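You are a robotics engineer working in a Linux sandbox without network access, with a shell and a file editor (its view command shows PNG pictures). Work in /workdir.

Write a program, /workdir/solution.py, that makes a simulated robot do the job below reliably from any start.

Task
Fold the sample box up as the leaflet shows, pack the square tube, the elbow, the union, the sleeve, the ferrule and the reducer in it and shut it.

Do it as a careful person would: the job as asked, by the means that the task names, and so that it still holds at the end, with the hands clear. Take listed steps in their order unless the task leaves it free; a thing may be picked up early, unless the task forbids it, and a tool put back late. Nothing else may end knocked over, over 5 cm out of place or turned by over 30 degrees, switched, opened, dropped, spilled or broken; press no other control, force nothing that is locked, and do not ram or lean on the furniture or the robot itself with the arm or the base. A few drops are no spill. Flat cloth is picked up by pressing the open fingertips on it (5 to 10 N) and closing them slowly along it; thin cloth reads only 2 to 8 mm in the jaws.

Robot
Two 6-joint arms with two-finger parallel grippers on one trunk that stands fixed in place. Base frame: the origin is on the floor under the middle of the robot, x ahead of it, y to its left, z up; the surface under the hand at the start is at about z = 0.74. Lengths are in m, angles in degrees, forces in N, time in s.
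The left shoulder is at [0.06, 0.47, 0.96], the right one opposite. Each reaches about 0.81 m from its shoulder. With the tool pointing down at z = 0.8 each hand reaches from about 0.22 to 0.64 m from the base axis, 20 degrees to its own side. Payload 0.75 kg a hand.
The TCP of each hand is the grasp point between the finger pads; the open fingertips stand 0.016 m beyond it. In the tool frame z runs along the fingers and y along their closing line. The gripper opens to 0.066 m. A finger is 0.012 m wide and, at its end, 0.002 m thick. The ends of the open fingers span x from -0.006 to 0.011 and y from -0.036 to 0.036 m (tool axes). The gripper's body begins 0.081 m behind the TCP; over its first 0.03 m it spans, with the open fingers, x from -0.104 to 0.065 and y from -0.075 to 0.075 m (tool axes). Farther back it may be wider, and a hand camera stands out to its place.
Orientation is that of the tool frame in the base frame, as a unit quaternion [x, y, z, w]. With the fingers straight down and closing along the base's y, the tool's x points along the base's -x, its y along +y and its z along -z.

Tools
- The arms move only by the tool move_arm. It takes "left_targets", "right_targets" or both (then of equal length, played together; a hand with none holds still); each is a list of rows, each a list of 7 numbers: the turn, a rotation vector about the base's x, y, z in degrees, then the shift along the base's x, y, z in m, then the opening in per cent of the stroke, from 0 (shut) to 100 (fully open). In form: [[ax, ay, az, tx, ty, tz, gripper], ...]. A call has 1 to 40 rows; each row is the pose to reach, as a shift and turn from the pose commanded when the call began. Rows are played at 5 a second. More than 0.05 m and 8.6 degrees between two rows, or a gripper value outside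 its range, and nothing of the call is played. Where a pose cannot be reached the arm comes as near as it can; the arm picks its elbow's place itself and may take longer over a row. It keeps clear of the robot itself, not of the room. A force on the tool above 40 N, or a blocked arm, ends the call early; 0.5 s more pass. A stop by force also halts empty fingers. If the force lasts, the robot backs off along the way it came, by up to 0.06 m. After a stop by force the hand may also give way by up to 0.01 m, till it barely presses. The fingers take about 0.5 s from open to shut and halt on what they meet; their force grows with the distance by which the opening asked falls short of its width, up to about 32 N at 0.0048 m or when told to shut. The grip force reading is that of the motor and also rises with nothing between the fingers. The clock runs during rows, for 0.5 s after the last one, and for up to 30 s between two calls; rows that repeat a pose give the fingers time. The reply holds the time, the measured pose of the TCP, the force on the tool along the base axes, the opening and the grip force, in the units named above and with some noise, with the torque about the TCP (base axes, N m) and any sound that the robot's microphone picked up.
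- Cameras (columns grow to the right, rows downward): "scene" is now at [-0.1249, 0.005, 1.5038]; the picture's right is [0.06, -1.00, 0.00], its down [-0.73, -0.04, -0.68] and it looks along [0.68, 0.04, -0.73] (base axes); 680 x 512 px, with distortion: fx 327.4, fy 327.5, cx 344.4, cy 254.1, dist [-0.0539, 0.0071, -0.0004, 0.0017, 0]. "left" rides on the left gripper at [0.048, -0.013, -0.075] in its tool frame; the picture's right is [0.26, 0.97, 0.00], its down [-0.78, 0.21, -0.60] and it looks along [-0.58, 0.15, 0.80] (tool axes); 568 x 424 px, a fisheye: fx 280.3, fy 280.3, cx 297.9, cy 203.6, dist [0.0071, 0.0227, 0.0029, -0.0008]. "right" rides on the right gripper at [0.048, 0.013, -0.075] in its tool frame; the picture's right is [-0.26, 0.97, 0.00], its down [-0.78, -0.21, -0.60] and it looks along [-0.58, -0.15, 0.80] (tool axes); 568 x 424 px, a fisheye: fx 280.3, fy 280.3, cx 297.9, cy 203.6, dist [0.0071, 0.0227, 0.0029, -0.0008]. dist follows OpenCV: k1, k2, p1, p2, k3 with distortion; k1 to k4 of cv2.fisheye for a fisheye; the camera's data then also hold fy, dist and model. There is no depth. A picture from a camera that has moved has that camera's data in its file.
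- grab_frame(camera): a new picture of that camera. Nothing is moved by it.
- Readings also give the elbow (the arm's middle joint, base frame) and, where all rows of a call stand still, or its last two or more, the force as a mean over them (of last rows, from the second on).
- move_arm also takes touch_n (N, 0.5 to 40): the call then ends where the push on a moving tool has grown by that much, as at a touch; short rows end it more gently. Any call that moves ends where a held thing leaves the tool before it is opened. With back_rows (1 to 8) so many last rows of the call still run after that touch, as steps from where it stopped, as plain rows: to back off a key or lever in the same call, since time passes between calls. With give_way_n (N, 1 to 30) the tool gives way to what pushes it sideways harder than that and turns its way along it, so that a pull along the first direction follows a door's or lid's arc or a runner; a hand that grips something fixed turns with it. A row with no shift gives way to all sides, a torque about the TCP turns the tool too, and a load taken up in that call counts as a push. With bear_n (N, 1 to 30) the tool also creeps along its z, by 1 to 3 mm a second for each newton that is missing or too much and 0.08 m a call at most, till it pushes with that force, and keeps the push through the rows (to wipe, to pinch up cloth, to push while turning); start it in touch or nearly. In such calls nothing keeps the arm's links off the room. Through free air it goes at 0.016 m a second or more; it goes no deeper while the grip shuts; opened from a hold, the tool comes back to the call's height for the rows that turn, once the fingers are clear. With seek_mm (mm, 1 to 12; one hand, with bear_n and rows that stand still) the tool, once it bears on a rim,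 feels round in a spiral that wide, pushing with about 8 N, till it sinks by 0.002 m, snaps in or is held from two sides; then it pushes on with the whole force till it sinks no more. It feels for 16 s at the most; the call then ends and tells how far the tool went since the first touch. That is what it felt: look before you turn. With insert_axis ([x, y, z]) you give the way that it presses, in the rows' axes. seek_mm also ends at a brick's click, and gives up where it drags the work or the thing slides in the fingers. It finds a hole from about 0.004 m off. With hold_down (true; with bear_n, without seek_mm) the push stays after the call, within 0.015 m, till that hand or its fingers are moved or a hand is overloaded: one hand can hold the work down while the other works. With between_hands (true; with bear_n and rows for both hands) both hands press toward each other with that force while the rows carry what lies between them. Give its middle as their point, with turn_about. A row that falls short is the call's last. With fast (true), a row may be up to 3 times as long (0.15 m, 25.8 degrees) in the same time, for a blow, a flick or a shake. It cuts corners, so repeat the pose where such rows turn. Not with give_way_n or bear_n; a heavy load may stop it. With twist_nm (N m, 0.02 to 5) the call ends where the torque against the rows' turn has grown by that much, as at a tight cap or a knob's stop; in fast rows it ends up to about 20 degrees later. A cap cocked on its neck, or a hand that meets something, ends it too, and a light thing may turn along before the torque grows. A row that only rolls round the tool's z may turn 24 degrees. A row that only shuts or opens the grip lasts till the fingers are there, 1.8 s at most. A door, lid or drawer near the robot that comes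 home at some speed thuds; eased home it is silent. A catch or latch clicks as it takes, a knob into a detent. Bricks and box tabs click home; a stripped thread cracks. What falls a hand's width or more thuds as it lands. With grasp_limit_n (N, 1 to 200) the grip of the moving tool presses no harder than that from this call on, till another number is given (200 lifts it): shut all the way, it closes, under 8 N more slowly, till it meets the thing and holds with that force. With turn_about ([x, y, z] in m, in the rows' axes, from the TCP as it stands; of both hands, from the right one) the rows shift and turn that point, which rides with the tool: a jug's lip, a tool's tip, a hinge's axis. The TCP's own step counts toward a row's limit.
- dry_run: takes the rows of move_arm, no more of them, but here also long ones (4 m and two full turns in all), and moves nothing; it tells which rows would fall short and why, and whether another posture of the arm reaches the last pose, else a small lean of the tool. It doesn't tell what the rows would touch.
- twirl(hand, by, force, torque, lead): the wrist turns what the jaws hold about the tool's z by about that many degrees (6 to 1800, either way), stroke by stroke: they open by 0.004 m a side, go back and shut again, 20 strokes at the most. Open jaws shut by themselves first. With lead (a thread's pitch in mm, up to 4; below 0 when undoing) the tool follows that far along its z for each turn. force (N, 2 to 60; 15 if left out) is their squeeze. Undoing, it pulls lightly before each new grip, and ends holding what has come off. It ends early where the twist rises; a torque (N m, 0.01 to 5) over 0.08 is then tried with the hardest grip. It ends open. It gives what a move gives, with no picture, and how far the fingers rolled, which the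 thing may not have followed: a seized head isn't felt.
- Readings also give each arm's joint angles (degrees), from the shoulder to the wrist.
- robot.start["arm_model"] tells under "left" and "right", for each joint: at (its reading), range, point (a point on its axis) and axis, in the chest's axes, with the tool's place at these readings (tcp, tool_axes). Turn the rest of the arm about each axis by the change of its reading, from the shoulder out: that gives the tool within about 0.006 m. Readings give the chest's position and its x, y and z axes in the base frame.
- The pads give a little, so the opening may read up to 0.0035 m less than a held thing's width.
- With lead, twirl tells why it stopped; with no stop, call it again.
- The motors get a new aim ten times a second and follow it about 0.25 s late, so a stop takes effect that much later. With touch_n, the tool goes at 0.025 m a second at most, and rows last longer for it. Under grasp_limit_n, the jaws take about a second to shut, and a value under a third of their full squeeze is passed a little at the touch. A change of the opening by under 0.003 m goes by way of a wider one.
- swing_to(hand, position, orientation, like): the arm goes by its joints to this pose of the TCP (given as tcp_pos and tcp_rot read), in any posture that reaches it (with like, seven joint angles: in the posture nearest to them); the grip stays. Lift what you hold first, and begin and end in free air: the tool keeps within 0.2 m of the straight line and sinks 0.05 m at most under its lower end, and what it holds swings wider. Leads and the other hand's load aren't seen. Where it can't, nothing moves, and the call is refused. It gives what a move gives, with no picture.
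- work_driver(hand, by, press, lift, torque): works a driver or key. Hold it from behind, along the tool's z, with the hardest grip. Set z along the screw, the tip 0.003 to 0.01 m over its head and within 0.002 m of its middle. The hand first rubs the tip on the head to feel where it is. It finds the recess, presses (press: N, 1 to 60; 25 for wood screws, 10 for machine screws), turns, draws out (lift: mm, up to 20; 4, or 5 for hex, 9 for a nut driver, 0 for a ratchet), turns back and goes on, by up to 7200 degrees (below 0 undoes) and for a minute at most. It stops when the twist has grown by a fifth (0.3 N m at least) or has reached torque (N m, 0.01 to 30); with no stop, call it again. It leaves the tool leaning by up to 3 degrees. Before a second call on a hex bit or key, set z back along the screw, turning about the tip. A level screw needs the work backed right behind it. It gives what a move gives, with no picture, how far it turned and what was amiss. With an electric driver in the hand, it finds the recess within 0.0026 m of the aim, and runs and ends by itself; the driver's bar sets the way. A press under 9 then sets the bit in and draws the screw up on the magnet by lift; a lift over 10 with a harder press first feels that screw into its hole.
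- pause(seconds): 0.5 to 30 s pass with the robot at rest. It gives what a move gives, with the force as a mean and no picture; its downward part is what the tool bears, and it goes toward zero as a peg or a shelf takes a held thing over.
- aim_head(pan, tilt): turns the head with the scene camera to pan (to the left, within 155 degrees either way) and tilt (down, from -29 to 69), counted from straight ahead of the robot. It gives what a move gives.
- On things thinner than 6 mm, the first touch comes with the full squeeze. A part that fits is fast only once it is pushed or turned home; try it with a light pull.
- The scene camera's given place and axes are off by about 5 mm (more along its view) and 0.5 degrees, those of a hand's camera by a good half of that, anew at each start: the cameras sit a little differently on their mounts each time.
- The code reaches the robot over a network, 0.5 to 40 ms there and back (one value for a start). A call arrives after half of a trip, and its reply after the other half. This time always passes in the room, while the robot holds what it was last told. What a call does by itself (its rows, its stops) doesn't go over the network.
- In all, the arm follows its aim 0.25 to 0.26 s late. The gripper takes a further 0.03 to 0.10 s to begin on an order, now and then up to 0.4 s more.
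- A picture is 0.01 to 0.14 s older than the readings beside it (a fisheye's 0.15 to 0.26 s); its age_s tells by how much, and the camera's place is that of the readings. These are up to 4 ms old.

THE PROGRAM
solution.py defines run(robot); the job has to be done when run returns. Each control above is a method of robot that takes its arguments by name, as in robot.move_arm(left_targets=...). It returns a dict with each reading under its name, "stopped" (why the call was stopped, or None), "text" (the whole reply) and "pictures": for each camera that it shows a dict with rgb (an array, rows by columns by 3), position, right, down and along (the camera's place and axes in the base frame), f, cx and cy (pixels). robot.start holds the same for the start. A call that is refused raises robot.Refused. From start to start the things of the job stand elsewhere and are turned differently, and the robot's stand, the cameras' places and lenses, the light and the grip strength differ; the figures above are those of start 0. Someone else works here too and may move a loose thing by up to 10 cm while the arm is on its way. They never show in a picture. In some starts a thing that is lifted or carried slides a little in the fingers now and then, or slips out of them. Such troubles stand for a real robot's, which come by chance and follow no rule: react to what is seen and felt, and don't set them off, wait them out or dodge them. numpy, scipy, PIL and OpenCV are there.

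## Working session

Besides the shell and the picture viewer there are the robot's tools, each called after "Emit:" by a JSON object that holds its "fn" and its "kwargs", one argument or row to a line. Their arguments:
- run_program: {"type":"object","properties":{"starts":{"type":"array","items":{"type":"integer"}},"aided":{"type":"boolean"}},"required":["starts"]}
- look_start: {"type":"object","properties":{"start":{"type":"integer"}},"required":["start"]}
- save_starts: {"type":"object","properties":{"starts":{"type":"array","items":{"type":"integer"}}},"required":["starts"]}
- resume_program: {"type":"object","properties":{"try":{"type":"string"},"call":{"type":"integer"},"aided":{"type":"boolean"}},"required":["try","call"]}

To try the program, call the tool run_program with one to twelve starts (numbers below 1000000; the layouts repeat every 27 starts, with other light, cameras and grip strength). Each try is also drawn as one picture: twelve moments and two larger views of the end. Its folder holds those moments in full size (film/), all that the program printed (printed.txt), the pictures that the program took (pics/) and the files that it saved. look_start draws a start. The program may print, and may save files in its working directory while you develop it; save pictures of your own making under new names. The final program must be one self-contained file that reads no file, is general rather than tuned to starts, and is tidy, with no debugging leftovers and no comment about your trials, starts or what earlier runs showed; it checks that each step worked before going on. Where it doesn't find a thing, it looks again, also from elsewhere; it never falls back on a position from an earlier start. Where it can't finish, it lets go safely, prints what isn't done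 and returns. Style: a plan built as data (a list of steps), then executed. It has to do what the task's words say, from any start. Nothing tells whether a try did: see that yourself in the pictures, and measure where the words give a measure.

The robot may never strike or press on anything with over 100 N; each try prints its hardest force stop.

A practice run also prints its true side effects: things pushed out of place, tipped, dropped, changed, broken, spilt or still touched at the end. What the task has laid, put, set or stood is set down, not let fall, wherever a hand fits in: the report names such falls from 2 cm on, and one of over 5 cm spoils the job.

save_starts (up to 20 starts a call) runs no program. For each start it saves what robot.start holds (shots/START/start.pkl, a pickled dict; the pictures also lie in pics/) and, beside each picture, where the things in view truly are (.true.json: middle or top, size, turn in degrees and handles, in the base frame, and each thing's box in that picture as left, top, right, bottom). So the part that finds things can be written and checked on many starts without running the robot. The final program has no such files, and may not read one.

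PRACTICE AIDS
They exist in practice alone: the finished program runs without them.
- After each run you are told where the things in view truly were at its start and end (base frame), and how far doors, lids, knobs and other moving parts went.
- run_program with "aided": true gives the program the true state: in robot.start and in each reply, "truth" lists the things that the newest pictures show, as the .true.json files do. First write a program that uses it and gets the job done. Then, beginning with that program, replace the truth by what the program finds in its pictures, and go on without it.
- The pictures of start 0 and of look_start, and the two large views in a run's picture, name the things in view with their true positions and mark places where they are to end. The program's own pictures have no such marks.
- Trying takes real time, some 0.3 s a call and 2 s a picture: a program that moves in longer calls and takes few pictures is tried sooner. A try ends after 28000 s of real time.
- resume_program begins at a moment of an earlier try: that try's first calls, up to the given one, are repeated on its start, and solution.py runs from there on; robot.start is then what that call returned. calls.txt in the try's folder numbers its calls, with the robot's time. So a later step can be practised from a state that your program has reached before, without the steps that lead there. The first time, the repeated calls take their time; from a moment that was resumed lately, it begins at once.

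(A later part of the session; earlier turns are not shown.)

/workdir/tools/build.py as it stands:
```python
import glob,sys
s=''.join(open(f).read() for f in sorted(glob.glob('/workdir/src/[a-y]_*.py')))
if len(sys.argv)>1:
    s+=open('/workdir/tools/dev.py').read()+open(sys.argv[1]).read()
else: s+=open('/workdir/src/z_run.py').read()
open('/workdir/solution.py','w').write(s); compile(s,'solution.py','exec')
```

Emit:
{"fn": "run_program", "kwargs": {
  "starts": [11,116,117,118,120,121,122,123,124,125,126,127],
  "aided": true
}}

```text
start 11: the program ran to its end; ended at 979 s after 477 calls; force stops 0; side effects: none; picture: runs/094_start11/film.png
truly, at the start (base frame, m): sample box middle [0.484, 0.119, 0.741], turned 172.0 degrees; square tube middle [0.733, 0.267, 0.75], turned 4.0 degrees; sample box inside top [0.484, 0.118, 0.742], turned 172.0 degrees; elbow middle [0.411, 0.423, 0.752], turned -130.0 degrees; union middle [0.32, 0.476, 0.755], turned 10.0 degrees; sleeve middle [0.567, -0.289, 0.75], turned -70.0 degrees; ferrule middle [0.39, -0.387, 0.751], turned 51.0 degrees; reducer middle [0.564, -0.195, 0.755], turned -25.0 degrees; sample box right front ear middle [0.372, 0.238, 0.741], turned to -0.0 degrees (shut 90.0, open 0.0); sample box wall top middle [0.503, 0.249, 0.741], turned to -0.0 degrees (shut 90.0, open 0.0); sample box front wall middle [0.499, 0.22, 0.741], turned to -0.0 degrees (shut 90.0, open 0.0); sample box inner wall middle [0.507, 0.277, 0.741], turned to -0.0 degrees (shut 90.0, open 0.0); sample box right side middle [0.358, 0.137, 0.741], turned to 0.0 degrees (shut 90.0, open 0.0); sample box left front ear middle [0.625, 0.201, 0.741], turned to -0.0 degrees (shut 90.0, open 0.0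); sample box right lid wing middle [0.338, -0.065, 0.741], turned to 0.0 degrees (shut 90.0, open 0.0); sample box right back ear middle [0.343, 0.037, 0.741], turned to 0.0 degrees (shut 90.0, open 0.0)
truly, at the end (base frame, m): sample box middle [0.347, -0.001, 0.741], turned -180.0 degrees; sample box inside top [0.347, -0.002, 0.742], turned -180.0 degrees
truly, parts that move: sample box right front ear turns from 90 (shut) to 0 (open) degrees: -0 at the start, -57.7 to 172 on the way, 89.6 at the end; sample box wall top turns from 90 (shut) to 0 (open) degrees: -0 at the start, -0.2 to 158.6 on the way, 96.9 at the end; sample box front wall turns from 90 (shut) to 0 (open) degrees: -0 at the start, -0.1 to 90.6 on the way, 89.5 at the end; sample box inner wall turns from 90 (shut) to 0 (open) degrees: -0 at the start, -0 to 108.6 on the way, 83.2 at the end; sample box right side turns from 90 (shut) to 0 (open) degrees: 0 at the start, 0 to 160.5 on the way, 89.8 at the end; sample box left front ear turns from 90 (shut) to 0 (open) degrees: -0 at the start, -71.9 to 172 on the way, 89.6 at the end; sample box right lid wing turns from 90 (shut) to 0 (open) degrees: 0 at the start, 0 to 172 on the way, 91.4 at the end; sample box right back ear turns from 90 (shut) to 0 (open) degrees: 0 at the start, -68.8 to 171.5 on the way, 90.1 at the end
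DONE t 971.2

start 116: the program ran to its end; ended at 1004 s after 503 calls; force stops 0; side effects: none; picture: runs/094_start116/film.png
truly, at the start (base frame, m): sample box middle [0.429, 0.031, 0.741], turned 175.0 degrees; square tube middle [0.294, 0.31, 0.75], turned 0.0 degrees; sample box inside top [0.429, 0.029, 0.742], turned 175.0 degrees; elbow middle [0.42, 0.313, 0.752], turned -93.0 degrees; union middle [0.554, 0.246, 0.755], turned 142.0 degrees; sleeve middle [0.282, -0.325, 0.75], turned -101.0 degrees; ferrule middle [0.353, -0.358, 0.751], turned -85.0 degrees; reducer middle [0.647, -0.349, 0.755], turned 81.0 degrees; sample box right front ear middle [0.312, 0.143, 0.741], turned to -0.0 degrees (shut 90.0, open 0.0); sample box right side middle [0.302, 0.042, 0.741], turned to 0.0 degrees (shut 90.0, open 0.0); sample box front wall middle [0.439, 0.132, 0.741], turned to -0.0 degrees (shut 90.0, open 0.0); sample box wall top middle [0.441, 0.161, 0.741], turned to -0.0 degrees (shut 90.0, open 0.0); sample box inner wall middle [0.444, 0.19, 0.741], turned to -0.0 degrees (shut 90.0, open 0.0); sample box right lid wing middle [0.293, -0.161, 0.741], turned to 0.0 degrees (shut 90.0, open 0.0); sample box right back ear middle [0.293, -0.058, 0.741], turned to 0.0 degrees (shut 90.0, open 0.0); sample box lid middle [0.411, -0.168, 0.741], turned to 0.0 degrees (shut 90.0, open 0.0)
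truly, at the end (base frame, m): sample box middle [0.348, -0.002, 0.741], turned -180.0 degrees; sample box inside top [0.348, -0.003, 0.742], turned -180.0 degrees
truly, parts that move: sample box right front ear turns from 90 (shut) to 0 (open) degrees: -0 at the start, -59.7 to 172 on the way, 89.6 at the end; sample box right side turns from 90 (shut) to 0 (open) degrees: 0 at the start, 0 to 161.1 on the way, 90.1 at the end; sample box front wall turns from 90 (shut) to 0 (open) degrees: -0 at the start, -0.1 to 90.5 on the way, 89.6 at the end; sample box wall top turns from 90 (shut) to 0 (open) degrees: -0 at the start, -0.2 to 158.5 on the way, 96.9 at the end; sample box inner wall turns from 90 (shut) to 0 (open) degrees: -0 at the start, -0 to 108.3 on the way, 83.3 at the end; sample box right lid wing turns from 90 (shut) to 0 (open) degrees: 0 at the start, 0 to 172 on the way, 91.5 at the end; sample box right back ear turns from 90 (shut) to 0 (open) degrees: 0 at the start, -71 to 172 on the way, 90.2 at the end; sample box lid turns from 90 (shut) to 0 (open) degrees: 0 at the start, -0.8 to 92.9 on the way, 92.9 at the end
DONE t 996.0

start 117: the program ran to its end; ended at 939 s after 459 calls; force stops 0; side effects: none; picture: runs/094_start117/film.png
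truly, at the start (base frame, m): sample box middle [0.415, 0.087, 0.741], turned 151.0 degrees; square tube middle [0.484, 0.297, 0.751], turned -168.0 degrees; sample box inside top [0.414, 0.086, 0.742], turned 151.0 degrees; elbow middle [0.502, 0.389, 0.752], turned -116.0 degrees; union middle [0.291, 0.39, 0.755], turned 6.0 degrees; sleeve middle [0.43, -0.368, 0.75], turned -90.0 degrees; ferrule middle [0.687, -0.41, 0.751], turned -78.0 degrees; reducer middle [0.362, -0.328, 0.755], turned -70.0 degrees; sample box left lid wing middle [0.418, -0.148, 0.741], turned to 0.0 degrees (shut 90.0, open 0.0); sample box right front ear middle [0.353, 0.238, 0.741], turned to -0.0 degrees (shut 90.0, open 0.0); sample box right side middle [0.303, 0.15, 0.741], turned to 0.0 degrees (shut 90.0, open 0.0); sample box front wall middle [0.465, 0.176, 0.741], turned to -0.0 degrees (shut 90.0, open 0.0); sample box lid middle [0.317, -0.087, 0.741], turned to 0.0 degrees (shut 90.0, open 0.0); sample box lid flap middle [0.271, -0.169, 0.741], turned to 0.0 degrees (shut 90.0, open 0.0); sample box wall top middle [0.479, 0.201, 0.741], turned to -0.0 degrees (shut 90.0, open 0.0); sample box inner wall middle [0.493, 0.226, 0.741], turned to -0.0 degrees (shut 90.0, open 0.0)
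truly, at the end (base frame, m): sample box middle [0.352, -0.001, 0.741], turned -180.0 degrees; sample box inside top [0.352, -0.003, 0.742], turned -180.0 degrees
truly, parts that move: sample box left lid wing turns from 90 (shut) to 0 (open) degrees: 0 at the start, 0 to 172 on the way, 91.5 at the end; sample box right front ear turns from 90 (shut) to 0 (open) degrees: -0 at the start, -55.6 to 172 on the way, 89.6 at the end; sample box right side turns from 90 (shut) to 0 (open) degrees: 0 at the start, 0 to 159.7 on the way, 89.6 at the end; sample box front wall turns from 90 (shut) to 0 (open) degrees: -0 at the start, -0.2 to 90.5 on the way, 89.5 at the end; sample box lid turns from 90 (shut) to 0 (open) degrees: 0 at the start, -1 to 93.8 on the way, 93.8 at the end; sample box lid flap turns from 90 (shut) to 0 (open) degrees: 0 at the start, 0 to 123.9 on the way, 86.1 at the end; sample box wall top turns from 90 (shut) to 0 (open) degrees: -0 at the start, -0.2 to 158.4 on the way, 94.9 at the end; sample box inner wall turns from 90 (shut) to 0 (open) degrees: -0 at the start, -0 to 107.6 on the way, 84.3 at the end
DONE t 931.8

start 118: the program ran to its end; ended at 1007 s after 507 calls; force stops 0; side effects: none; picture: runs/094_start118/film.png
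truly, at the start (base frame, m): sample box middle [0.416, -0.04, 0.741], turned 28.0 degrees; square tube middle [0.338, 0.325, 0.75], turned -141.0 degrees; sample box inside top [0.415, -0.039, 0.742], turned 28.0 degrees; elbow middle [0.563, 0.3, 0.752], turned -120.0 degrees; union middle [0.638, -0.095, 0.755], turned 57.0 degrees; sleeve middle [0.312, -0.533, 0.75], turned -92.0 degrees; ferrule middle [0.474, -0.352, 0.751], turned 138.0 degrees; reducer middle [0.349, -0.43, 0.755], turned 151.0 degrees; sample box left back ear middle [0.255, -0.012, 0.741], turned to 0.0 degrees (shut 90.0, open 0.0); sample box back wall middle [0.368, 0.049, 0.741], turned to -0.0 degrees (shut 90.0, open 0.0); sample box left lid wing middle [0.215, 0.082, 0.741], turned to 0.0 degrees (shut 90.0, open 0.0); sample box lid middle [0.321, 0.135, 0.741], turned to -0.0 degrees (shut 90.0, open 0.0); sample box left side middle [0.303, -0.101, 0.741], turned to 0.0 degrees (shut 90.0, open 0.0); sample box lid flap middle [0.276, 0.218, 0.741], turned to 0.0 degrees (shut 90.0, open 0.0); sample box left front ear middle [0.352, -0.19, 0.741], turned to -0.0 degrees (shut 90.0, open 0.0); sample box inner wall middle [0.492, -0.181, 0.741], turned to -0.0 degrees (shut 90.0, open 0.0)
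truly, at the end (base frame, m): sample box middle [0.348, -0.004, 0.741], turned -1.0 degrees; sample box inside top [0.348, -0.003, 0.742], turned -1.0 degrees
truly, parts that move: sample box left back ear turns from 90 (shut) to 0 (open) degrees: 0 at the start, -70.3 to 171.8 on the way, 90.1 at the end; sample box back wall turns from 90 (shut) to 0 (open) degrees: -0 at the start, -0.2 to 90.5 on the way, 88.3 at the end; sample box left lid wing turns from 90 (shut) to 0 (open) degrees: 0 at the start, 0 to 172 on the way, 91.6 at the end; sample box lid turns from 90 (shut) to 0 (open) degrees: -0 at the start, -0.9 to 93.8 on the way, 93.8 at the end; sample box left side turns from 90 (shut) to 0 (open) degrees: 0 at the start, 0 to 161 on the way, 89.8 at the end; sample box lid flap turns from 90 (shut) to 0 (open) degrees: 0 at the start, 0 to 124.1 on the way, 86.1 at the end; sample box left front ear turns from 90 (shut) to 0 (open) degrees: -0 at the start, -59.4 to 170.7 on the way, 89.6 at the end; sample box inner wall turns from 90 (shut) to 0 (open) degrees: -0 at the start, -0 to 106.4 on the way, 83.3 at the end
DONE t 999.2

start 120: the program ran to its end; ended at 979 s after 487 calls; force stops 0; side effects: none; picture: runs/094_start120/film.png
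truly, at the start (base frame, m): sample box middle [0.409, 0.038, 0.741], turned -180.0 degrees; square tube middle [0.642, 0.426, 0.75], turned 44.0 degrees; sample box inside top [0.409, 0.036, 0.742], turned -180.0 degrees; elbow middle [0.422, 0.386, 0.752], turned -74.0 degrees; union middle [0.674, 0.343, 0.755], turned -92.0 degrees; sleeve middle [0.631, -0.371, 0.75], turned 3.0 degrees; ferrule middle [0.408, -0.326, 0.751], turned -142.0 degrees; reducer middle [0.309, -0.344, 0.755], turned -159.0 degrees; sample box right front ear middle [0.281, 0.138, 0.741], turned to -0.0 degrees (shut 90.0, open 0.0); sample box right back ear middle [0.282, -0.064, 0.741], turned to 0.0 degrees (shut 90.0, open 0.0); sample box right lid wing middle [0.292, -0.166, 0.741], turned to 0.0 degrees (shut 90.0, open 0.0); sample box back wall middle [0.41, -0.064, 0.741], turned to -0.0 degrees (shut 90.0, open 0.0); sample box lid middle [0.41, -0.162, 0.741], turned to 0.0 degrees (shut 90.0, open 0.0); sample box front wall middle [0.408, 0.139, 0.741], turned to -0.0 degrees (shut 90.0, open 0.0); sample box wall top middle [0.408, 0.169, 0.741], turned to -0.0 degrees (shut 90.0, open 0.0); sample box inner wall middle [0.408, 0.198, 0.741], turned to -0.0 degrees (shut 90.0, open 0.0)
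truly, at the end (base frame, m): sample box middle [0.362, -0.003, 0.741], turned 180.0 degrees; sample box inside top [0.362, -0.004, 0.742], turned 180.0 degrees
truly, parts that move: sample box right front ear turns from 90 (shut) to 0 (open) degrees: -0 at the start, -58.2 to 172 on the way, 89.6 at the end; sample box right back ear turns from 90 (shut) to 0 (open) degrees: 0 at the start, -69.1 to 172 on the way, 89.8 at the end; sample box right lid wing turns from 90 (shut) to 0 (open) degrees: 0 at the start, 0 to 172 on the way, 91.7 at the end; sample box back wall turns from 90 (shut) to 0 (open) degrees: -0 at the start, -0.2 to 90.5 on the way, 87.9 at the end; sample box lid turns from 90 (shut) to 0 (open) degrees: 0 at the start, -1.2 to 93.1 on the way, 93.1 at the end; sample box front wall turns from 90 (shut) to 0 (open) degrees: -0 at the start, -0.1 to 90.5 on the way, 89.5 at the end; sample box wall top turns from 90 (shut) to 0 (open) degrees: -0 at the start, -0.2 to 158.5 on the way, 96.7 at the end; sample box inner wall turns from 90 (shut) to 0 (open) degrees: -0 at the start, -0 to 103 on the way, 82.5 at the end
DONE t 972.0

start 121: the program ran to its end; ended at 994 s after 500 calls; force stops 0; side effects: none; picture: runs/094_start121/film.png
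truly, at the start (base frame, m): sample box middle [0.441, -0.031, 0.741], turned -163.0 degrees; square tube middle [0.492, 0.389, 0.75], turned -116.0 degrees; sample box inside top [0.441, -0.032, 0.742], turned -163.0 degrees; elbow middle [0.504, 0.268, 0.752], turned -134.0 degrees; union middle [0.301, 0.371, 0.755], turned 148.0 degrees; sleeve middle [0.547, -0.319, 0.752], turned -10.0 degrees; ferrule middle [0.344, -0.324, 0.751], turned -121.0 degrees; reducer middle [0.425, -0.368, 0.755], turned -96.0 degrees; sample box inner wall middle [0.393, 0.122, 0.741], turned to -0.0 degrees (shut 90.0, open 0.0); sample box wall top middle [0.402, 0.095, 0.741], turned to -0.0 degrees (shut 90.0, open 0.0); sample box front wall middle [0.41, 0.067, 0.741], turned to -0.0 degrees (shut 90.0, open 0.0); sample box right front ear middle [0.289, 0.028, 0.741], turned to -0.0 degrees (shut 90.0, open 0.0); sample box right back ear middle [0.349, -0.165, 0.741], turned to 0.0 degrees (shut 90.0, open 0.0); sample box right side middle [0.318, -0.069, 0.741], turned to -0.0 degrees (shut 90.0, open 0.0); sample box back wall middle [0.471, -0.128, 0.741], turned to -0.0 degrees (shut 90.0, open 0.0); sample box left front ear middle [0.533, 0.104, 0.741], turned to -0.0 degrees (shut 90.0, open 0.0)
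truly, at the end (base frame, m): sample box middle [0.356, 0.0, 0.741], turned 180.0 degrees; sample box inside top [0.356, -0.002, 0.742], turned 180.0 degrees
truly, parts that move: sample box inner wall turns from 90 (shut) to 0 (open) degrees: -0 at the start, -0 to 106.9 on the way, 82.9 at the end; sample box wall top turns from 90 (shut) to 0 (open) degrees: -0 at the start, -0.2 to 158.2 on the way, 96.9 at the end; sample box front wall turns from 90 (shut) to 0 (open) degrees: -0 at the start, -0.1 to 90.5 on the way, 89.5 at the end; sample box right front ear turns from 90 (shut) to 0 (open) degrees: -0 at the start, -58.3 to 172 on the way, 89.6 at the end; sample box right back ear turns from 90 (shut) to 0 (open) degrees: 0 at the start, -68.8 to 172 on the way, 90.1 at the end; sample box right side turns from 90 (shut) to 0 (open) degrees: -0 at the start, -0 to 160.5 on the way, 89.8 at the end; sample box back wall turns from 90 (shut) to 0 (open) degrees: -0 at the start, -0.2 to 90.5 on the way, 88 at the end; sample box left front ear turns from 90 (shut) to 0 (open) degrees: -0 at the start, -76.6 to 172 on the way, 89.6 at the end
DONE t 986.1

start 122: the program ran to its end; ended at 995 s after 488 calls; force stops 0; side effects: none; picture: runs/094_start122/film.png
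truly, at the start (base frame, m): sample box middle [0.386, -0.025, 0.741], turned 164.0 degrees; square tube middle [0.628, 0.258, 0.75], turned 51.0 degrees; sample box inside top [0.386, -0.026, 0.742], turned 164.0 degrees; elbow middle [0.521, 0.361, 0.752], turned -139.0 degrees; union middle [0.303, 0.22, 0.755], turned -155.0 degrees; sleeve middle [0.611, -0.386, 0.75], turned 11.0 degrees; ferrule middle [0.332, -0.377, 0.751], turned 43.0 degrees; reducer middle [0.562, -0.447, 0.755], turned 15.0 degrees; sample box right front ear middle [0.292, 0.109, 0.741], turned to -0.0 degrees (shut 90.0, open 0.0); sample box front wall middle [0.415, 0.073, 0.741], turned to -0.0 degrees (shut 90.0, open 0.0); sample box wall top middle [0.423, 0.101, 0.741], turned to -0.0 degrees (shut 90.0, open 0.0); sample box inner wall middle [0.432, 0.129, 0.741], turned to -0.0 degrees (shut 90.0, open 0.0); sample box right side middle [0.263, 0.011, 0.741], turned to -0.0 degrees (shut 90.0, open 0.0); sample box right back ear middle [0.235, -0.086, 0.741], turned to 0.0 degrees (shut 90.0, open 0.0); sample box left front ear middle [0.538, 0.037, 0.741], turned to -0.0 degrees (shut 90.0, open 0.0); sample box back wall middle [0.358, -0.122, 0.741], turned to -0.0 degrees (shut 90.0, open 0.0)
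truly, at the end (base frame, m): sample box middle [0.348, 0.003, 0.741], turned 180.0 degrees; sample box inside top [0.348, 0.001, 0.742], turned 180.0 degrees
truly, parts that move: sample box right front ear turns from 90 (shut) to 0 (open) degrees: -0 at the start, -58.8 to 171.5 on the way, 89.6 at the end; sample box front wall turns from 90 (shut) to 0 (open) degrees: -0 at the start, -0.1 to 90.5 on the way, 89.5 at the end; sample box wall top turns from 90 (shut) to 0 (open) degrees: -0 at the start, -0.1 to 158.4 on the way, 96.4 at the end; sample box inner wall turns from 90 (shut) to 0 (open) degrees: -0 at the start, -0 to 108.3 on the way, 82.8 at the end; sample box right side turns from 90 (shut) to 0 (open) degrees: -0 at the start, -0 to 160.8 on the way, 89.8 at the end; sample box right back ear turns from 90 (shut) to 0 (open) degrees: 0 at the start, -69.8 to 172 on the way, 90.1 at the end; sample box left front ear turns from 90 (shut) to 0 (open) degrees: -0 at the start, -73.8 to 172 on the way, 89.6 at the end; sample box back wall turns from 90 (shut) to 0 (open) degrees: -0 at the start, -0.3 to 90.5 on the way, 88.1 at the end
DONE t 987.3

start 123: the program ran to its end; ended at 1035 s after 505 calls; force stops 0; side effects: none; picture: runs/094_start123/film.png
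truly, at the start (base frame, m): sample box middle [0.449, 0.083, 0.741], turned 171.0 degrees; square tube middle [0.616, 0.314, 0.75], turned 2.0 degrees; sample box inside top [0.449, 0.082, 0.742], turned 171.0 degrees; elbow middle [0.519, 0.295, 0.752], turned -149.0 degrees; union middle [0.322, 0.311, 0.755], turned 49.0 degrees; sleeve middle [0.307, -0.27, 0.75], turned 156.0 degrees; ferrule middle [0.446, -0.365, 0.751], turned -124.0 degrees; reducer middle [0.53, -0.291, 0.755], turned -19.0 degrees; sample box right lid wing middle [0.301, -0.1, 0.741], turned to 0.0 degrees (shut 90.0, open 0.0); sample box lid middle [0.418, -0.114, 0.741], turned to -0.0 degrees (shut 90.0, open 0.0); sample box lid flap middle [0.404, -0.207, 0.741], turned to -0.0 degrees (shut 90.0, open 0.0); sample box right back ear middle [0.307, 0.003, 0.741], turned to 0.0 degrees (shut 90.0, open 0.0); sample box back wall middle [0.433, -0.017, 0.741], turned to -0.0 degrees (shut 90.0, open 0.0); sample box right side middle [0.322, 0.103, 0.741], turned to 0.0 degrees (shut 90.0, open 0.0); sample box right front ear middle [0.338, 0.203, 0.741], turned to -0.0 degrees (shut 90.0, open 0.0); sample box left lid wing middle [0.535, -0.136, 0.741], turned to 0.0 degrees (shut 90.0, open 0.0)
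truly, at the end (base frame, m): sample box middle [0.346, 0.001, 0.741], turned -179.0 degrees; sample box inside top [0.346, 0.0, 0.742], turned -179.0 degrees
truly, parts that move: sample box right lid wing turns from 90 (shut) to 0 (open) degrees: 0 at the start, 0 to 172 on the way, 91.9 at the end; sample box lid turns from 90 (shut) to 0 (open) degrees: -0 at the start, -1.1 to 93 on the way, 93 at the end; sample box lid flap turns from 90 (shut) to 0 (open) degrees: -0 at the start, -0 to 120 on the way, 86.4 at the end; sample box right back ear turns from 90 (shut) to 0 (open) degrees: 0 at the start, -70.8 to 172 on the way, 90.1 at the end; sample box back wall turns from 90 (shut) to 0 (open) degrees: -0 at the start, -2.4 to 90.5 on the way, 88.7 at the end; sample box right side turns from 90 (shut) to 0 (open) degrees: 0 at the start, 0 to 161.1 on the way, 89.8 at the end; sample box right front ear turns from 90 (shut) to 0 (open) degrees: -0 at the start, -58.9 to 172 on the way, 89.6 at the end; sample box left lid wing turns from 90 (shut) to 0 (open) degrees: 0 at the start, 0 to 172 on the way, 91.6 at the end
make room for folding: the square tube is not in the fingers
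fold the far back ear in: stopped in row 21 (right hand): the held thing left the tool; the commanded pose is now the measured one
   new 245 {'right hand out of reach, approached as far as the arm can': 'row 4 (row 4: joint 2 at its end (1 is at the shoulder); short by 0.009 m and 1.0 degrees)'}
bend the inner wall up: a pose was out of reach
DONE t 1027.6

start 124: the program ran to its end; ended at 1164 s after 595 calls; force stops 0; side effects: none; picture: runs/094_start124/film.png
truly, at the start (base frame, m): sample box middle [0.395, 0.043, 0.741], turned -178.0 degrees; square tube middle [0.353, 0.344, 0.75], turned -90.0 degrees; sample box inside top [0.395, 0.042, 0.742], turned -178.0 degrees; elbow middle [0.528, 0.306, 0.752], turned -105.0 degrees; union middle [0.55, 0.446, 0.755], turned -179.0 degrees; sleeve middle [0.49, -0.416, 0.75], turned -154.0 degrees; ferrule middle [0.627, -0.251, 0.751], turned 78.0 degrees; reducer middle [0.672, -0.334, 0.755], turned 78.0 degrees; sample box right front ear middle [0.263, 0.14, 0.741], turned to -0.0 degrees (shut 90.0, open 0.0); sample box front wall middle [0.391, 0.145, 0.741], turned to -0.0 degrees (shut 90.0, open 0.0); sample box wall top middle [0.39, 0.174, 0.741], turned to -0.0 degrees (shut 90.0, open 0.0); sample box inner wall middle [0.389, 0.203, 0.741], turned to -0.0 degrees (shut 90.0, open 0.0); sample box right side middle [0.267, 0.038, 0.741], turned to 0.0 degrees (shut 90.0, open 0.0); sample box right back ear middle [0.271, -0.063, 0.741], turned to 0.0 degrees (shut 90.0, open 0.0); sample box left front ear middle [0.519, 0.149, 0.741], turned to -0.0 degrees (shut 90.0, open 0.0); sample box right lid wing middle [0.284, -0.165, 0.741], turned to 0.0 degrees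 (shut 90.0, open 0.0)
truly, at the end (base frame, m): sample box middle [0.349, -0.003, 0.741], turned 180.0 degrees; sample box inside top [0.349, -0.004, 0.742], turned 180.0 degrees
truly, parts that move: sample box right front ear turns from 90 (shut) to 0 (open) degrees: -0 at the start, -58.4 to 171.2 on the way, 89.6 at the end; sample box front wall turns from 90 (shut) to 0 (open) degrees: -0 at the start, -0.1 to 90.5 on the way, 89.6 at the end; sample box wall top turns from 90 (shut) to 0 (open) degrees: -0 at the start, -0.2 to 158.5 on the way, 96.4 at the end; sample box inner wall turns from 90 (shut) to 0 (open) degrees: -0 at the start, -0 to 109.7 on the way, 83.9 at the end; sample box right side turns from 90 (shut) to 0 (open) degrees: 0 at the start, 0 to 160.8 on the way, 89.8 at the end; sample box right back ear turns from 90 (shut) to 0 (open) degrees: 0 at the start, -70 to 172 on the way, 89.8 at the end; sample box left front ear turns from 90 (shut) to 0 (open) degrees: -0 at the start, -72 to 172 on the way, 89.6 at the end; sample box right lid wing turns from 90 (shut) to 0 (open) degrees: 0 at the start, 0 to 172 on the way, 91.2 at the end
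crease the lid's flap: an edge could not be lifted off the table
crease the lid's flap: an edge could not be lifted off the table
DONE t 1156.0

start 125: the program ran to its end; ended at 950 s after 469 calls; force stops 1, the hardest at 40 N; side effects: none; picture: runs/094_start125/film.png
truly, at the start (base frame, m): sample box middle [0.339, 0.029, 0.741], turned 163.0 degrees; square tube middle [0.289, 0.397, 0.75], turned -37.0 degrees; sample box inside top [0.338, 0.028, 0.742], turned 163.0 degrees; elbow middle [0.484, 0.348, 0.752], turned -105.0 degrees; union middle [0.67, 0.302, 0.755], turned -174.0 degrees; sleeve middle [0.508, -0.399, 0.75], turned 72.0 degrees; ferrule middle [0.458, -0.276, 0.751], turned -130.0 degrees; reducer middle [0.358, -0.288, 0.755], turned 143.0 degrees; sample box front wall middle [0.369, 0.126, 0.741], turned to -0.0 degrees (shut 90.0, open 0.0); sample box wall top middle [0.378, 0.154, 0.741], turned to -0.0 degrees (shut 90.0, open 0.0); sample box inner wall middle [0.387, 0.182, 0.741], turned to -0.0 degrees (shut 90.0, open 0.0); sample box right front ear middle [0.247, 0.164, 0.741], turned to -0.0 degrees (shut 90.0, open 0.0); sample box right side middle [0.217, 0.068, 0.741], turned to -0.0 degrees (shut 90.0, open 0.0); sample box left front ear middle [0.491, 0.088, 0.741], turned to -0.0 degrees (shut 90.0, open 0.0); sample box left side middle [0.461, -0.009, 0.741], turned to -0.0 degrees (shut 90.0, open 0.0); sample box back wall middle [0.308, -0.068, 0.741], turned to -0.0 degrees (shut 90.0, open 0.0)
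truly, at the end (base frame, m): sample box middle [0.351, 0.0, 0.741], turned -179.0 degrees; sample box inside top [0.351, -0.001, 0.742], turned -179.0 degrees
truly, parts that move: sample box front wall turns from 90 (shut) to 0 (open) degrees: -0 at the start, -0.1 to 90.5 on the way, 89.5 at the end; sample box wall top turns from 90 (shut) to 0 (open) degrees: -0 at the start, -0.2 to 158.2 on the way, 96.9 at the end; sample box inner wall turns from 90 (shut) to 0 (open) degrees: -0 at the start, -0 to 103.5 on the way, 82.8 at the end; sample box right front ear turns from 90 (shut) to 0 (open) degrees: -0 at the start, -58.4 to 170.8 on the way, 89.6 at the end; sample box right side turns from 90 (shut) to 0 (open) degrees: -0 at the start, -0 to 160.8 on the way, 89.8 at the end; sample box left front ear turns from 90 (shut) to 0 (open) degrees: -0 at the start, -70.2 to 172 on the way, 89.6 at the end; sample box left side turns from 90 (shut) to 0 (open) degrees: -0 at the start, -0 to 163.7 on the way, 89.8 at the end; sample box back wall turns from 90 (shut) to 0 (open) degrees: -0 at the start, -0.2 to 90.4 on the way, 87.9 at the end
roll the front wall over the ears: stopped in row 1 (right hand): the force on the tool passed its limit at 40 N (the readings are from after the stop); the commanded pose is now the measured one
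DONE t 942.8

start 126: the program ran to its end; ended at 940 s after 453 calls; force stops 0; side effects: none; picture: runs/094_start126/film.png
truly, at the start (base frame, m): sample box middle [0.433, -0.17, 0.741], turned 10.0 degrees; square tube middle [0.364, 0.199, 0.75], turned -130.0 degrees; sample box inside top [0.433, -0.168, 0.742], turned 10.0 degrees; elbow middle [0.533, 0.253, 0.752], turned -96.0 degrees; union middle [0.337, 0.33, 0.755], turned -42.0 degrees; sleeve middle [0.526, -0.424, 0.75], turned -54.0 degrees; ferrule middle [0.306, -0.37, 0.751], turned 66.0 degrees; reducer middle [0.61, -0.503, 0.755], turned -29.0 degrees; sample box left lid wing middle [0.28, 0.009, 0.741], turned to 0.0 degrees (shut 90.0, open 0.0); sample box lid middle [0.398, 0.027, 0.741], turned to 0.0 degrees (shut 90.0, open 0.0); sample box lid flap middle [0.381, 0.119, 0.741], turned to -0.0 degrees (shut 90.0, open 0.0); sample box left front ear middle [0.325, -0.292, 0.741], turned to -0.0 degrees (shut 90.0, open 0.0); sample box left back ear middle [0.289, -0.093, 0.741], turned to 0.0 degrees (shut 90.0, open 0.0); sample box back wall middle [0.415, -0.07, 0.741], turned to -0.0 degrees (shut 90.0, open 0.0); sample box wall top middle [0.456, -0.299, 0.741], turned to -0.0 degrees (shut 90.0, open 0.0); sample box inner wall middle [0.461, -0.327, 0.741], turned to -0.0 degrees (shut 90.0, open 0.0)
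truly, at the end (base frame, m): sample box middle [0.354, 0.0, 0.741], turned 0.0 degrees; sample box inside top [0.354, 0.001, 0.742], turned 0.0 degrees
truly, parts that move: sample box left lid wing turns from 90 (shut) to 0 (open) degrees: 0 at the start, 0 to 172 on the way, 91.4 at the end; sample box lid turns from 90 (shut) to 0 (open) degrees: 0 at the start, -0.8 to 94.6 on the way, 94.6 at the end; sample box lid flap turns from 90 (shut) to 0 (open) degrees: -0 at the start, -0 to 124.5 on the way, 85.3 at the end; sample box left front ear turns from 90 (shut) to 0 (open) degrees: -0 at the start, -58.1 to 172 on the way, 89.6 at the end; sample box left back ear turns from 90 (shut) to 0 (open) degrees: 0 at the start, -34.7 to 172 on the way, 89.5 at the end; sample box back wall turns from 90 (shut) to 0 (open) degrees: -0 at the start, -0.2 to 90.4 on the way, 87.9 at the end; sample box wall top turns from 90 (shut) to 0 (open) degrees: -0 at the start, -0.2 to 158.2 on the way, 95.5 at the end; sample box inner wall turns from 90 (shut) to 0 (open) degrees: -0 at the start, -0 to 109.4 on the way, 83.7 at the end
DONE t 932.8

start 127: the program ran to its end; ended at 1009 s after 507 calls; force stops 0; side effects: none; picture: runs/094_start127/film.png
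truly, at the start (base frame, m): sample box middle [0.461, 0.124, 0.741], turned 144.0 degrees; square tube middle [0.396, 0.368, 0.75], turned 67.0 degrees; sample box inside top [0.46, 0.123, 0.742], turned 144.0 degrees; elbow middle [0.596, 0.422, 0.752], turned -100.0 degrees; union middle [0.679, 0.32, 0.755], turned 152.0 degrees; sleeve middle [0.563, -0.26, 0.75], turned -91.0 degrees; ferrule middle [0.352, -0.371, 0.751], turned 1.0 degrees; reducer middle [0.419, -0.291, 0.755], turned 11.0 degrees; sample box left lid wing middle [0.438, -0.111, 0.741], turned to 0.0 degrees (shut 90.0, open 0.0); sample box lid flap middle [0.289, -0.115, 0.741], turned to 0.0 degrees (shut 90.0, open 0.0); sample box lid middle [0.344, -0.038, 0.741], turned to -0.0 degrees (shut 90.0, open 0.0); sample box left back ear middle [0.505, -0.033, 0.741], turned to 0.0 degrees (shut 90.0, open 0.0); sample box back wall middle [0.401, 0.041, 0.741], turned to -0.0 degrees (shut 90.0, open 0.0); sample box right lid wing middle [0.246, 0.028, 0.741], turned to 0.0 degrees (shut 90.0, open 0.0); sample box right back ear middle [0.298, 0.116, 0.741], turned to 0.0 degrees (shut 90.0, open 0.0); sample box left side middle [0.565, 0.049, 0.741], turned to 0.0 degrees (shut 90.0, open 0.0)
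truly, at the end (base frame, m): sample box middle [0.363, 0.003, 0.741], turned 179.0 degrees; sample box inside top [0.363, 0.002, 0.742], turned 179.0 degrees
truly, parts that move: sample box left lid wing turns from 90 (shut) to 0 (open) degrees: 0 at the start, 0 to 172 on the way, 91.3 at the end; sample box lid flap turns from 90 (shut) to 0 (open) degrees: 0 at the start, 0 to 125.3 on the way, 85.9 at the end; sample box lid turns from 90 (shut) to 0 (open) degrees: -0 at the start, -1 to 93.1 on the way, 93.1 at the end; sample box left back ear turns from 90 (shut) to 0 (open) degrees: 0 at the start, -81.9 to 172 on the way, 89.9 at the end; sample box back wall turns from 90 (shut) to 0 (open) degrees: -0 at the start, -0.2 to 90.4 on the way, 87.9 at the end; sample box right lid wing turns from 90 (shut) to 0 (open) degrees: 0 at the start, 0 to 172 on the way, 91.4 at the end; sample box right back ear turns from 90 (shut) to 0 (open) degrees: 0 at the start, -67.8 to 172 on the way, 89.8 at the end; sample box left side turns from 90 (shut) to 0 (open) degrees: 0 at the start, 0 to 164.4 on the way, 90 at the end
DONE t 1001.4
```

```bash
cd /workdir; for s in 123 124 125; do echo == $s; cut -c1-280 runs/094_start$s/log.txt | awk '/^ /{print; next} {c[$1]++; l[NR]=$0; if (c[$1]>1) print l[p] "\n" $0; p=NR}' ; done; echo; for d in runs/094_start*; do echo $d $(grep -E "^(3|4|12|13|14) " $d/log.txt | awk '{n=0; for(i=1;i<=NF;i++) if($i=="L") n++; printf "%s:%d ", $1, n}'); done; grep "^17" runs/094_start11/log.txt
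```

```text
== 123
2 51 (31 fer 1.21 d1 e5) g24 g24 (38 fer 1.27 d1 e6) (40 uni 1.49 d1 e8) g32 g32 (47 uni 1.57 d4 e10) (49 squ 0.98 d2 e10) g0
2 85 [56 0.94] <58 squ 0.79 e10 elb 1.28 e13 uni 1.09 e10 sle 1.24 e3 fer 1.23 e6 red 1.63 e6> (60 red 1.49 d1 e7) g41 g41 (67 red 1.54 d1 e7) (69 elb 1.45 d4 e13) g23 g23 (76 elb 1.46 d1 e12) (78 sle 1.11 d1 e3) g31 g31 (85 sle 1.18 d5 e3)
  [206 move_arm] stopped in row 21 (right hand): the held thing left the tool
  [207 swing_to] stopped (right hand): the held thing left the tool
  [210 move_arm] stopped in row 3 (right hand): the held thing left the tool
7 209 
7 218 [218 0.90 moved 18 1 Lbe 99]
  [245 move_arm] right hand out of reach, approached as far as the arm can: row 4 (row 4: joint 2 at its end (1 is at the shoulder); short by 0.009 m and 1.0 degrees)
9 245 [241 0.91 front 15/15]
9 278 [254 0.89 moved 22 3 front 9/8 top 21/26] [267 0.89 front 14/12] [278 0.90 front 6/7 top 56/57]
  [305 move_arm] stopped in row 2 (left hand): the held thing left the tool
  [317 move_arm] heard: click, click
 504 
 505 
== 124
  [240 move_arm] heard: click, click
14 397 L L L L L L
14 462 [402 0.89 flap 2/0] [408 0.83] L L L L L L
14 462 [402 0.89 flap 2/0] [408 0.83] L L L L L L
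14 488 [467 0.89 flap 2/1] L [488 0.88 flap 51/56]
 594 
 595 
== 125
  [228 move_arm] stopped in row 1 (right hand): the force on the tool passed its limit at 40 N 
  [256 move_arm] heard: click, click
11 228 [224 0.80 Rside 87/86 Lside 86/86 Lfe 92/91 Lbe 91/92]
11 261 [236 0.91 front 17/16 top 52/70 inner 19/1] [241 0.87] rocks 1 clicks 2 [261 0.90 front 91/90 top 72/90 inner 100/89]
 468 
 469 

runs/094_start11 3:2 4:2 12:3 13:2 14:1
runs/094_start116 3:2 4:4 12:2 13:2 14:1
runs/094_start117 3:2 4:2 12:1 13:2 14:1
runs/094_start118 3:2 4:3 12:4 13:2 14:1
runs/094_start120 3:3 4:2 12:4 13:2 14:1
runs/094_start121 3:4 4:2 12:2 13:2 14:1
runs/094_start122 3:2 4:2 12:3 13:2 14:1
runs/094_start123 3:3 4:2 12:1 13:1 14:1
runs/094_start124 3:2 4:2 12:5 13:1 14:6 14:6 14:1
runs/094_start125 3:2 4:2 12:1 13:2 14:1
runs/094_start126 3:2 4:2 12:1 13:1 14:1
runs/094_start127 3:3 4:2 12:3 13:2 14:1
17 411 (395 squ 0.93 d1 e5) g19 g19 (402 squ 0.44 d2 e5) (404 squ 1.03 d2 e3) g19 g19 (411 squ 0.99 d2 e4)
```

```bash
cd /workdir; a=$(grep "^13 " runs/094_start124/log.txt | awk '{print $2}'); awk -v a=$a '$1>a' runs/094_start124/feel.txt | cut -c1-105 | head -120; diff -rq src keep/src_094
```

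```text
350 z 0.0 miss 1.7 0.0 tip [  0.3 328.5  -0.8] g66 [ 3.  2. 14.] [ 4. -7. 19.]
351 z 0.0 miss 1.7 0.0 tip [  0.3 328.4  -0.8] g66 [ 3.  2. 14.] [ 3. -6. 18.]
352 o -0.4 miss -0.4 0.1 tip [ -0.1 316.3  -0.7] g66 [ -9. -18.  11.] [ 0. -2. 22.]
353 o -0.1 miss -0.1 0.1 tip [ -0.1 316.2  -0.6] g66 [-12. -19.   9.] [ 0. -3. 20.]
354 z -1.5 miss 0.1 -1.5 tip [ -0.2 316.3   2.6] g66 [ -9. -17.  16.] [ 1. -2. 21.]
355 z 0.3 miss -0.1 0.3 tip [ -0.5 316.1   2.9] g66 [ -3. -15.  22.] [ 1. -2. 21.]
356 z -2.1 miss -8.6 -2.1 tip [  0.8 306.1   8.3] g56 [ -6. -15.  18.] [ 1. -4. 21.]
358 z 0.0 miss 1.4 0.0 tip [  0.4 327.5  -0.8] g65 [ 4.  4. 13.] [ 1. -4. 19.]
359 z -0.1 miss 1.3 -0.1 tip [  0.4 327.5  -0.9] g65 [ 4.  4. 13.] [ 1. -3. 20.]
360 o -0.7 miss -0.7 0.2 tip [ -0.2 315.5  -0.7] g66 [-11. -19.  10.] [ 0. -0. 22.]
361 o -0.1 miss -0.1 0.2 tip [ -0.4 315.4  -0.7] g66 [-11. -17.   9.] [-1.  0. 23.]
362 z -1.1 miss -0.2 -1.1 tip [  0.1 315.2   2.8] g66 [ -8. -18.  17.] [ 1. -2. 22.]
363 z -0.1 miss -0.4 -0.1 tip [ -0.1 315.    2.7] g66 [ -3. -16.  22.] [ 0. -1. 22.]
364 z -2.4 miss -11.5 -2.4 tip [  0.6 302.5   7.9] g54 [ 2. -7. 13.] [ 0. -0. 22.]
366 z 0.3 miss 1.2 0.3 tip [  0.2 326.6  -0.6] g66 [ 3.  3. 13.] [ 1. -2. 19.]
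367 z 0.0 miss 1.2 0.0 tip [  0.2 326.7  -0.6] g66 [ 2.  3. 11.] [ 0. -2. 22.]
368 o -1.3 miss -1.3 -0.2 tip [ -0.1 314.2  -0.8] g66 [-13. -21.  10.] [-1.  3. 23.]
369 o 0.0 miss 0.0 -0.2 tip [ -0.2 314.2  -0.8] g66 [ -8. -18.   7.] [-1.  2. 23.]
370 z -1.6 miss 0.6 -1.6 tip [ -0.4 314.7   2.7] g66 [ -9. -17.  16.] [ 0.  1. 22.]
371 z 0.1 miss 0.1 0.1 tip [ -0.5 314.3   2.7] g66 [ -8. -19.  22.] [-0.  1. 21.]
372 z -2.5 miss -11.3 -2.5 tip [  0.6 301.5   7.8] g53 [-0. -9. 15.] [ 0.  1. 22.]
374 z -0.1 miss 1.7 -0.1 tip [  0.4 325.8  -0.6] g66 [-2.  0.  8.] [-1. -0. 22.]
375 z 0.0 miss 1.7 0.0 tip [  0.4 325.8  -0.6] g66 [-1. -1. 10.] [ 0.  0. 22.]
376 o -0.3 miss -0.3 -0.3 tip [  0.8 313.9  -0.9] g66 [-12. -20.  10.] [-0.  2. 23.]
377 o -0.0 miss -0.0 -0.2 tip [  0.7 313.8  -0.9] g66 [ -7. -13.   9.] [-1.  2. 22.]
378 z -1.4 miss -0.1 -1.4 tip [  0.4 313.8   2.9] g66 [-10. -18.  17.] [-1.  2. 22.]
379 z -0.1 miss -0.4 -0.1 tip [  0.4 313.4   2.8] g66 [-12. -22.  22.] [-0.  1. 23.]
380 z -2.6 miss -11.6 -2.6 tip [  1.2 300.8   7.8] g53 [-1. -9. 15.] [-2.  1. 22.]
382 z -0.0 miss 1.8 -0.0 tip [  0.3 325.7  -0.7] g66 [1. 1. 9.] [-1.  1. 22.]
383 z -0.1 miss 1.8 -0.1 tip [  0.2 325.7  -0.8] g66 [ 0.  1. 11.] [-0.  1. 22.]
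384 o -0.3 miss -0.3 0.0 tip [ -0.1 313.6  -0.8] g66 [-12. -22.  11.] [-1.  5. 24.]
385 o -0.1 miss -0.1 0.1 tip [ -0.4 313.5  -0.7] g66 [-10. -16.   8.] [-2.  3. 23.]
386 z -1.6 miss 0.1 -1.6 tip [ -0.1 313.6   2.5] g66 [ -8. -17.  15.] [-1.  3. 23.]
387 z 0.1 miss -0.2 0.1 tip [ -0.3 313.3   2.6] g66 [-10. -20.  22.] [-1.  3. 24.]
388 z -2.2 miss -9.3 -2.2 tip [  0.3 302.7   8. ] g56 [ -7. -17.  16.] [-2.  2. 22.]
390 z 0.0 miss 0.7 0.0 tip [  0.5 324.2  -0.8] g66 [ 2.  2. 12.] [-1.  1. 23.]
391 z -0.1 miss 0.5 -0.1 tip [  0.5 324.   -0.8] g66 [ 1.  2. 11.] [ 0.  1. 22.]
392 o -0.6 miss -0.6 0.0 tip [  0.1 312.9  -0.8] g66 [-12. -22.  12.] [-2.  5. 24.]
393 o -0.0 miss -0.0 0.0 tip [ -0.1 312.8  -0.8] g66 [-10. -17.  10.] [-2.  4. 24.]
394 z -1.2 miss 0.4 -1.2 tip [ -0.2 313.2   2.8] g66 [-10. -19.  16.] [-1.  3. 24.]
395 z -0.0 miss 0.4 -0.0 tip [ -0.1 313.2   2.7] g66 [ -5. -16.  22.] [-2.  4. 24.]
396 z -2.1 miss -9.0 -2.1 tip [  0.5 302.4   8.2] g56 [ -5. -14.  18.] [-2.  3. 23.]
415 z 0.2 miss 0.5 0.2 tip [  0.3 327.2  -0.6] g66 [-0. -1. 11.] [ 3. -6. 18.]
416 z -0.1 miss 0.5 -0.1 tip [  0.3 327.2  -0.7] g66 [-0. -1. 11.] [ 3. -6. 18.]
417 o -1.0 miss -1.0 -0.1 tip [ -1.  315.7  -0.7] g66 [-14. -22.  10.] [ 1. -1. 21.]
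418 o -0.0 miss -0.0 0.0 tip [ -0.9 315.7  -0.6] g66 [ -8. -14.   8.] [ 2. -2. 21.]
419 z -1.2 miss 0.4 -1.2 tip [ -0.4 316.1   2.9] g66 [ -8. -16.  15.] [ 2. -2. 20.]
420 z 0.0 miss 0.2 0.0 tip [ -0.6 315.9   2.9] g66 [ -8. -17.  19.] [ 1. -3. 20.]
421 z -2.4 miss -11.5 -2.4 tip [  0.4 302.8   8.1] g54 [ 3. -7. 13.] [ 0. -0. 19.]
423 z 0.0 miss 0.8 0.0 tip [  0.  326.5  -0.7] g66 [ 4.  4. 13.] [ 2. -3. 18.]
424 z 0.0 miss 0.8 0.0 tip [  0.  326.5  -0.7] g66 [ 4.  4. 13.] [ 2. -3. 18.]
425 o -0.3 miss -0.3 -0.2 tip [  0.1 315.4  -0.9] g66 [-11. -20.  12.] [ 0.  1. 22.]
426 o -0.1 miss -0.1 -0.1 tip [ -0.1 315.3  -0.8] g66 [-11. -16.   8.] [ 1. -1. 22.]
427 z -1.4 miss 0.4 -1.4 tip [  0.3 315.7   2.8] g66 [-10. -18.  16.] [ 1. -2. 21.]
428 z 0.0 miss -0.3 0.0 tip [  0.1 315.1   2.8] g66 [-10. -20.  20.] [ 2. -2. 20.]
429 z -2.6 miss -12.4 -2.6 tip [  0.8 301.5   7.8] g53 [ -5. -13.  14.] [ 1. -0. 20.]
431 z -0.0 miss 1.3 -0.0 tip [ -0.5 326.6  -0.7] g66 [ 2.  3. 12.] [ 1. -1. 20.]
432 z -0.0 miss 1.3 -0.0 tip [ -0.4 326.7  -0.7] g66 [ 2.  2. 12.] [ 1. -2. 21.]
433 o -0.9 miss -0.9 -0.2 tip [ -0.6 314.4  -0.9] g66 [ -7. -18.  11.] [-1.  1. 23.]
434 o -0.0 miss -0.0 -0.1 tip [ -0.7 314.4  -0.8] g66 [-10. -17.   6.] [ 1.  1. 21.]
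435 z -1.4 miss 0.3 -1.4 tip [ -0.3 314.7   2.8] g66 [ -8. -17.  16.] [ 1.  0. 21.]
436 z 0.1 miss -0.0 0.1 tip [ -0.3 314.4   2.9] g66 [ -6. -17.  21.] [ 1. -0. 22.]
437 z -2.8 miss -11.7 -2.8 tip [  0.5 301.3   7.7] g53 [ -5. -13.  14.] [-0.  2. 21.]
439 z 0.0 miss 0.8 0.0 tip [  0.6 325.2  -0.7] g66 [ 1.  2. 10.] [ 0. -1. 20.]
440 z 0.0 miss 0.8 0.0 tip [  0.6 325.2  -0.7] g66 [ 2.  2. 10.] [ 1.  0. 20.]
441 o -0.6 miss -0.6 -0.1 tip [ -0.6 313.8  -0.7] g66 [ -8. -19.  11.] [-1.  3. 23.]
442 o -0.1 miss -0.1 -0.1 tip [ -0.8 313.7  -0.7] g66 [ -4. -13.  10.] [-0.  3. 23.]
443 z -1.4 miss 0.4 -1.4 tip [ -0.7 314.1   2.8] g66 [ -7. -16.  15.] [-0.  2. 22.]
444 z 0.0 miss -0.0 0.0 tip [ -0.9 313.6   2.8] g66 [-10. -20.  21.] [-0.  2. 22.]
445 z -1.9 miss -8.3 -1.9 tip [  0.4 303.9   8.5] g56 [ -7. -15.  15.] [-1.  1. 23.]
447 z -0.0 miss 0.8 -0.0 tip [  0.4 324.5  -0.7] g65 [ 1.  2. 11.] [-0.  0. 20.]
448 z 0.0 miss 0.8 0.0 tip [  0.4 324.5  -0.7] g65 [ 2.  1. 12.] [-0.  2. 21.]
449 o -0.3 miss -0.3 0.0 tip [ -0.1 313.4  -0.7] g66 [-13. -22.  11.] [-1.  4. 23.]
450 o 0.1 miss 0.1 0.1 tip [ -0.1 313.5  -0.6] g66 [-11. -16.   7.] [-2.  4. 23.]
451 z -1.4 miss 0.2 -1.4 tip [  0.1 313.7   2.8] g66 [ -8. -17.  15.] [-1.  4. 22.]
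452 z -0.0 miss -0.1 -0.0 tip [  0.  313.3   2.7] g66 [-10. -19.  22.] [-1.  2. 22.]
453 z -1.9 miss -9.1 -1.9 tip [  0.9 302.9   8.4] g56 [ -8. -16.  17.] [-2.  4. 22.]
455 z -0.1 miss 0.5 -0.1 tip [  0.4 324.   -0.8] g66 [ 2.  3. 12.] [ 0.  2. 22.]
456 z 0.0 miss 0.5 0.0 tip [  0.4 324.   -0.8] g66 [ 1.  3. 12.] [-1.  2. 21.]
457 o -0.3 miss -0.3 -0.1 tip [  0.4 313.2  -0.9] g66 [-12. -22.  10.] [-2.  4. 23.]
458 o -0.0 miss -0.0 -0.1 tip [  0.4 313.2  -0.9] g66 [-10. -16.   6.] [-1.  4. 22.]
459 z -1.4 miss 0.3 -1.4 tip [  0.3 313.5   2.7] g66 [ -9. -16.  16.] [-2.  4. 22.]
460 z 0.0 miss 0.0 0.0 tip [  0.3 313.2   2.7] g66 [ -6. -15.  20.] [-1.  2. 22.]
461 z -2.7 miss -12.1 -2.7 tip [  1.  299.6   7.6] g53 [ -4. -12.  15.] [-2.  3. 22.]
473 z 0.1 miss -0.1 0.1 tip [  2.6 326.7  -0.7] g66 [ 4.  2. 15.] [ 3. -6. 18.]
474 z -0.0 miss -0.1 -0.0 tip [  2.6 326.7  -0.7] g66 [ 2.  1. 14.] [ 4. -5. 18.]
475 o -0.4 miss -0.4 0.1 tip [  0.6 316.4  -0.6] g66 [-14. -22.  11.] [ 5. -5. 19.]
476 o -0.2 miss -0.2 0.2 tip [  0.6 316.2  -0.5] g66 [-12. -17.   9.] [ 4. -6. 19.]
477 z -1.3 miss 0.2 -1.3 tip [  0.8 316.4   2.9] g66 [ -9. -17.  16.] [ 4. -6. 18.]
478 z -0.1 miss -0.2 -0.1 tip [  0.7 316.    2.7] g66 [ -7. -18.  20.] [ 4. -5. 19.]
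479 z -0.3 miss 0.3 -0.3 tip [  0.7 315.   10.1] g65 [-10. -21.  20.] [ 4. -4. 19.]
480 z -0.5 miss 0.2 -0.5 tip [  0.9 312.3  16.8] g64 [-11. -24.  22.] [ 3. -4. 20.]
```

```bash
cd /workdir; python3 tools/build.py; cp solution.py keep/solution_095.py; tail -15 solution.py
```

```text
            step.attempt(job, again=attempt > 0)
            return True
        except (Trouble, job.rig.robot.Refused) as trouble:
            print(f"{step.title}: {trouble}")
    return False


def run(robot):
    job = Packer(robot)
    for index, step in enumerate(PLAN):
        if not carry_out(job, step):
            print("Not done:", "; ".join(step.title for step in PLAN[index:]))
            break
    carry_out(job, Step("let go", Packer.let_go))
    carry_out(job, Step("take the hands away", Job.park))
```

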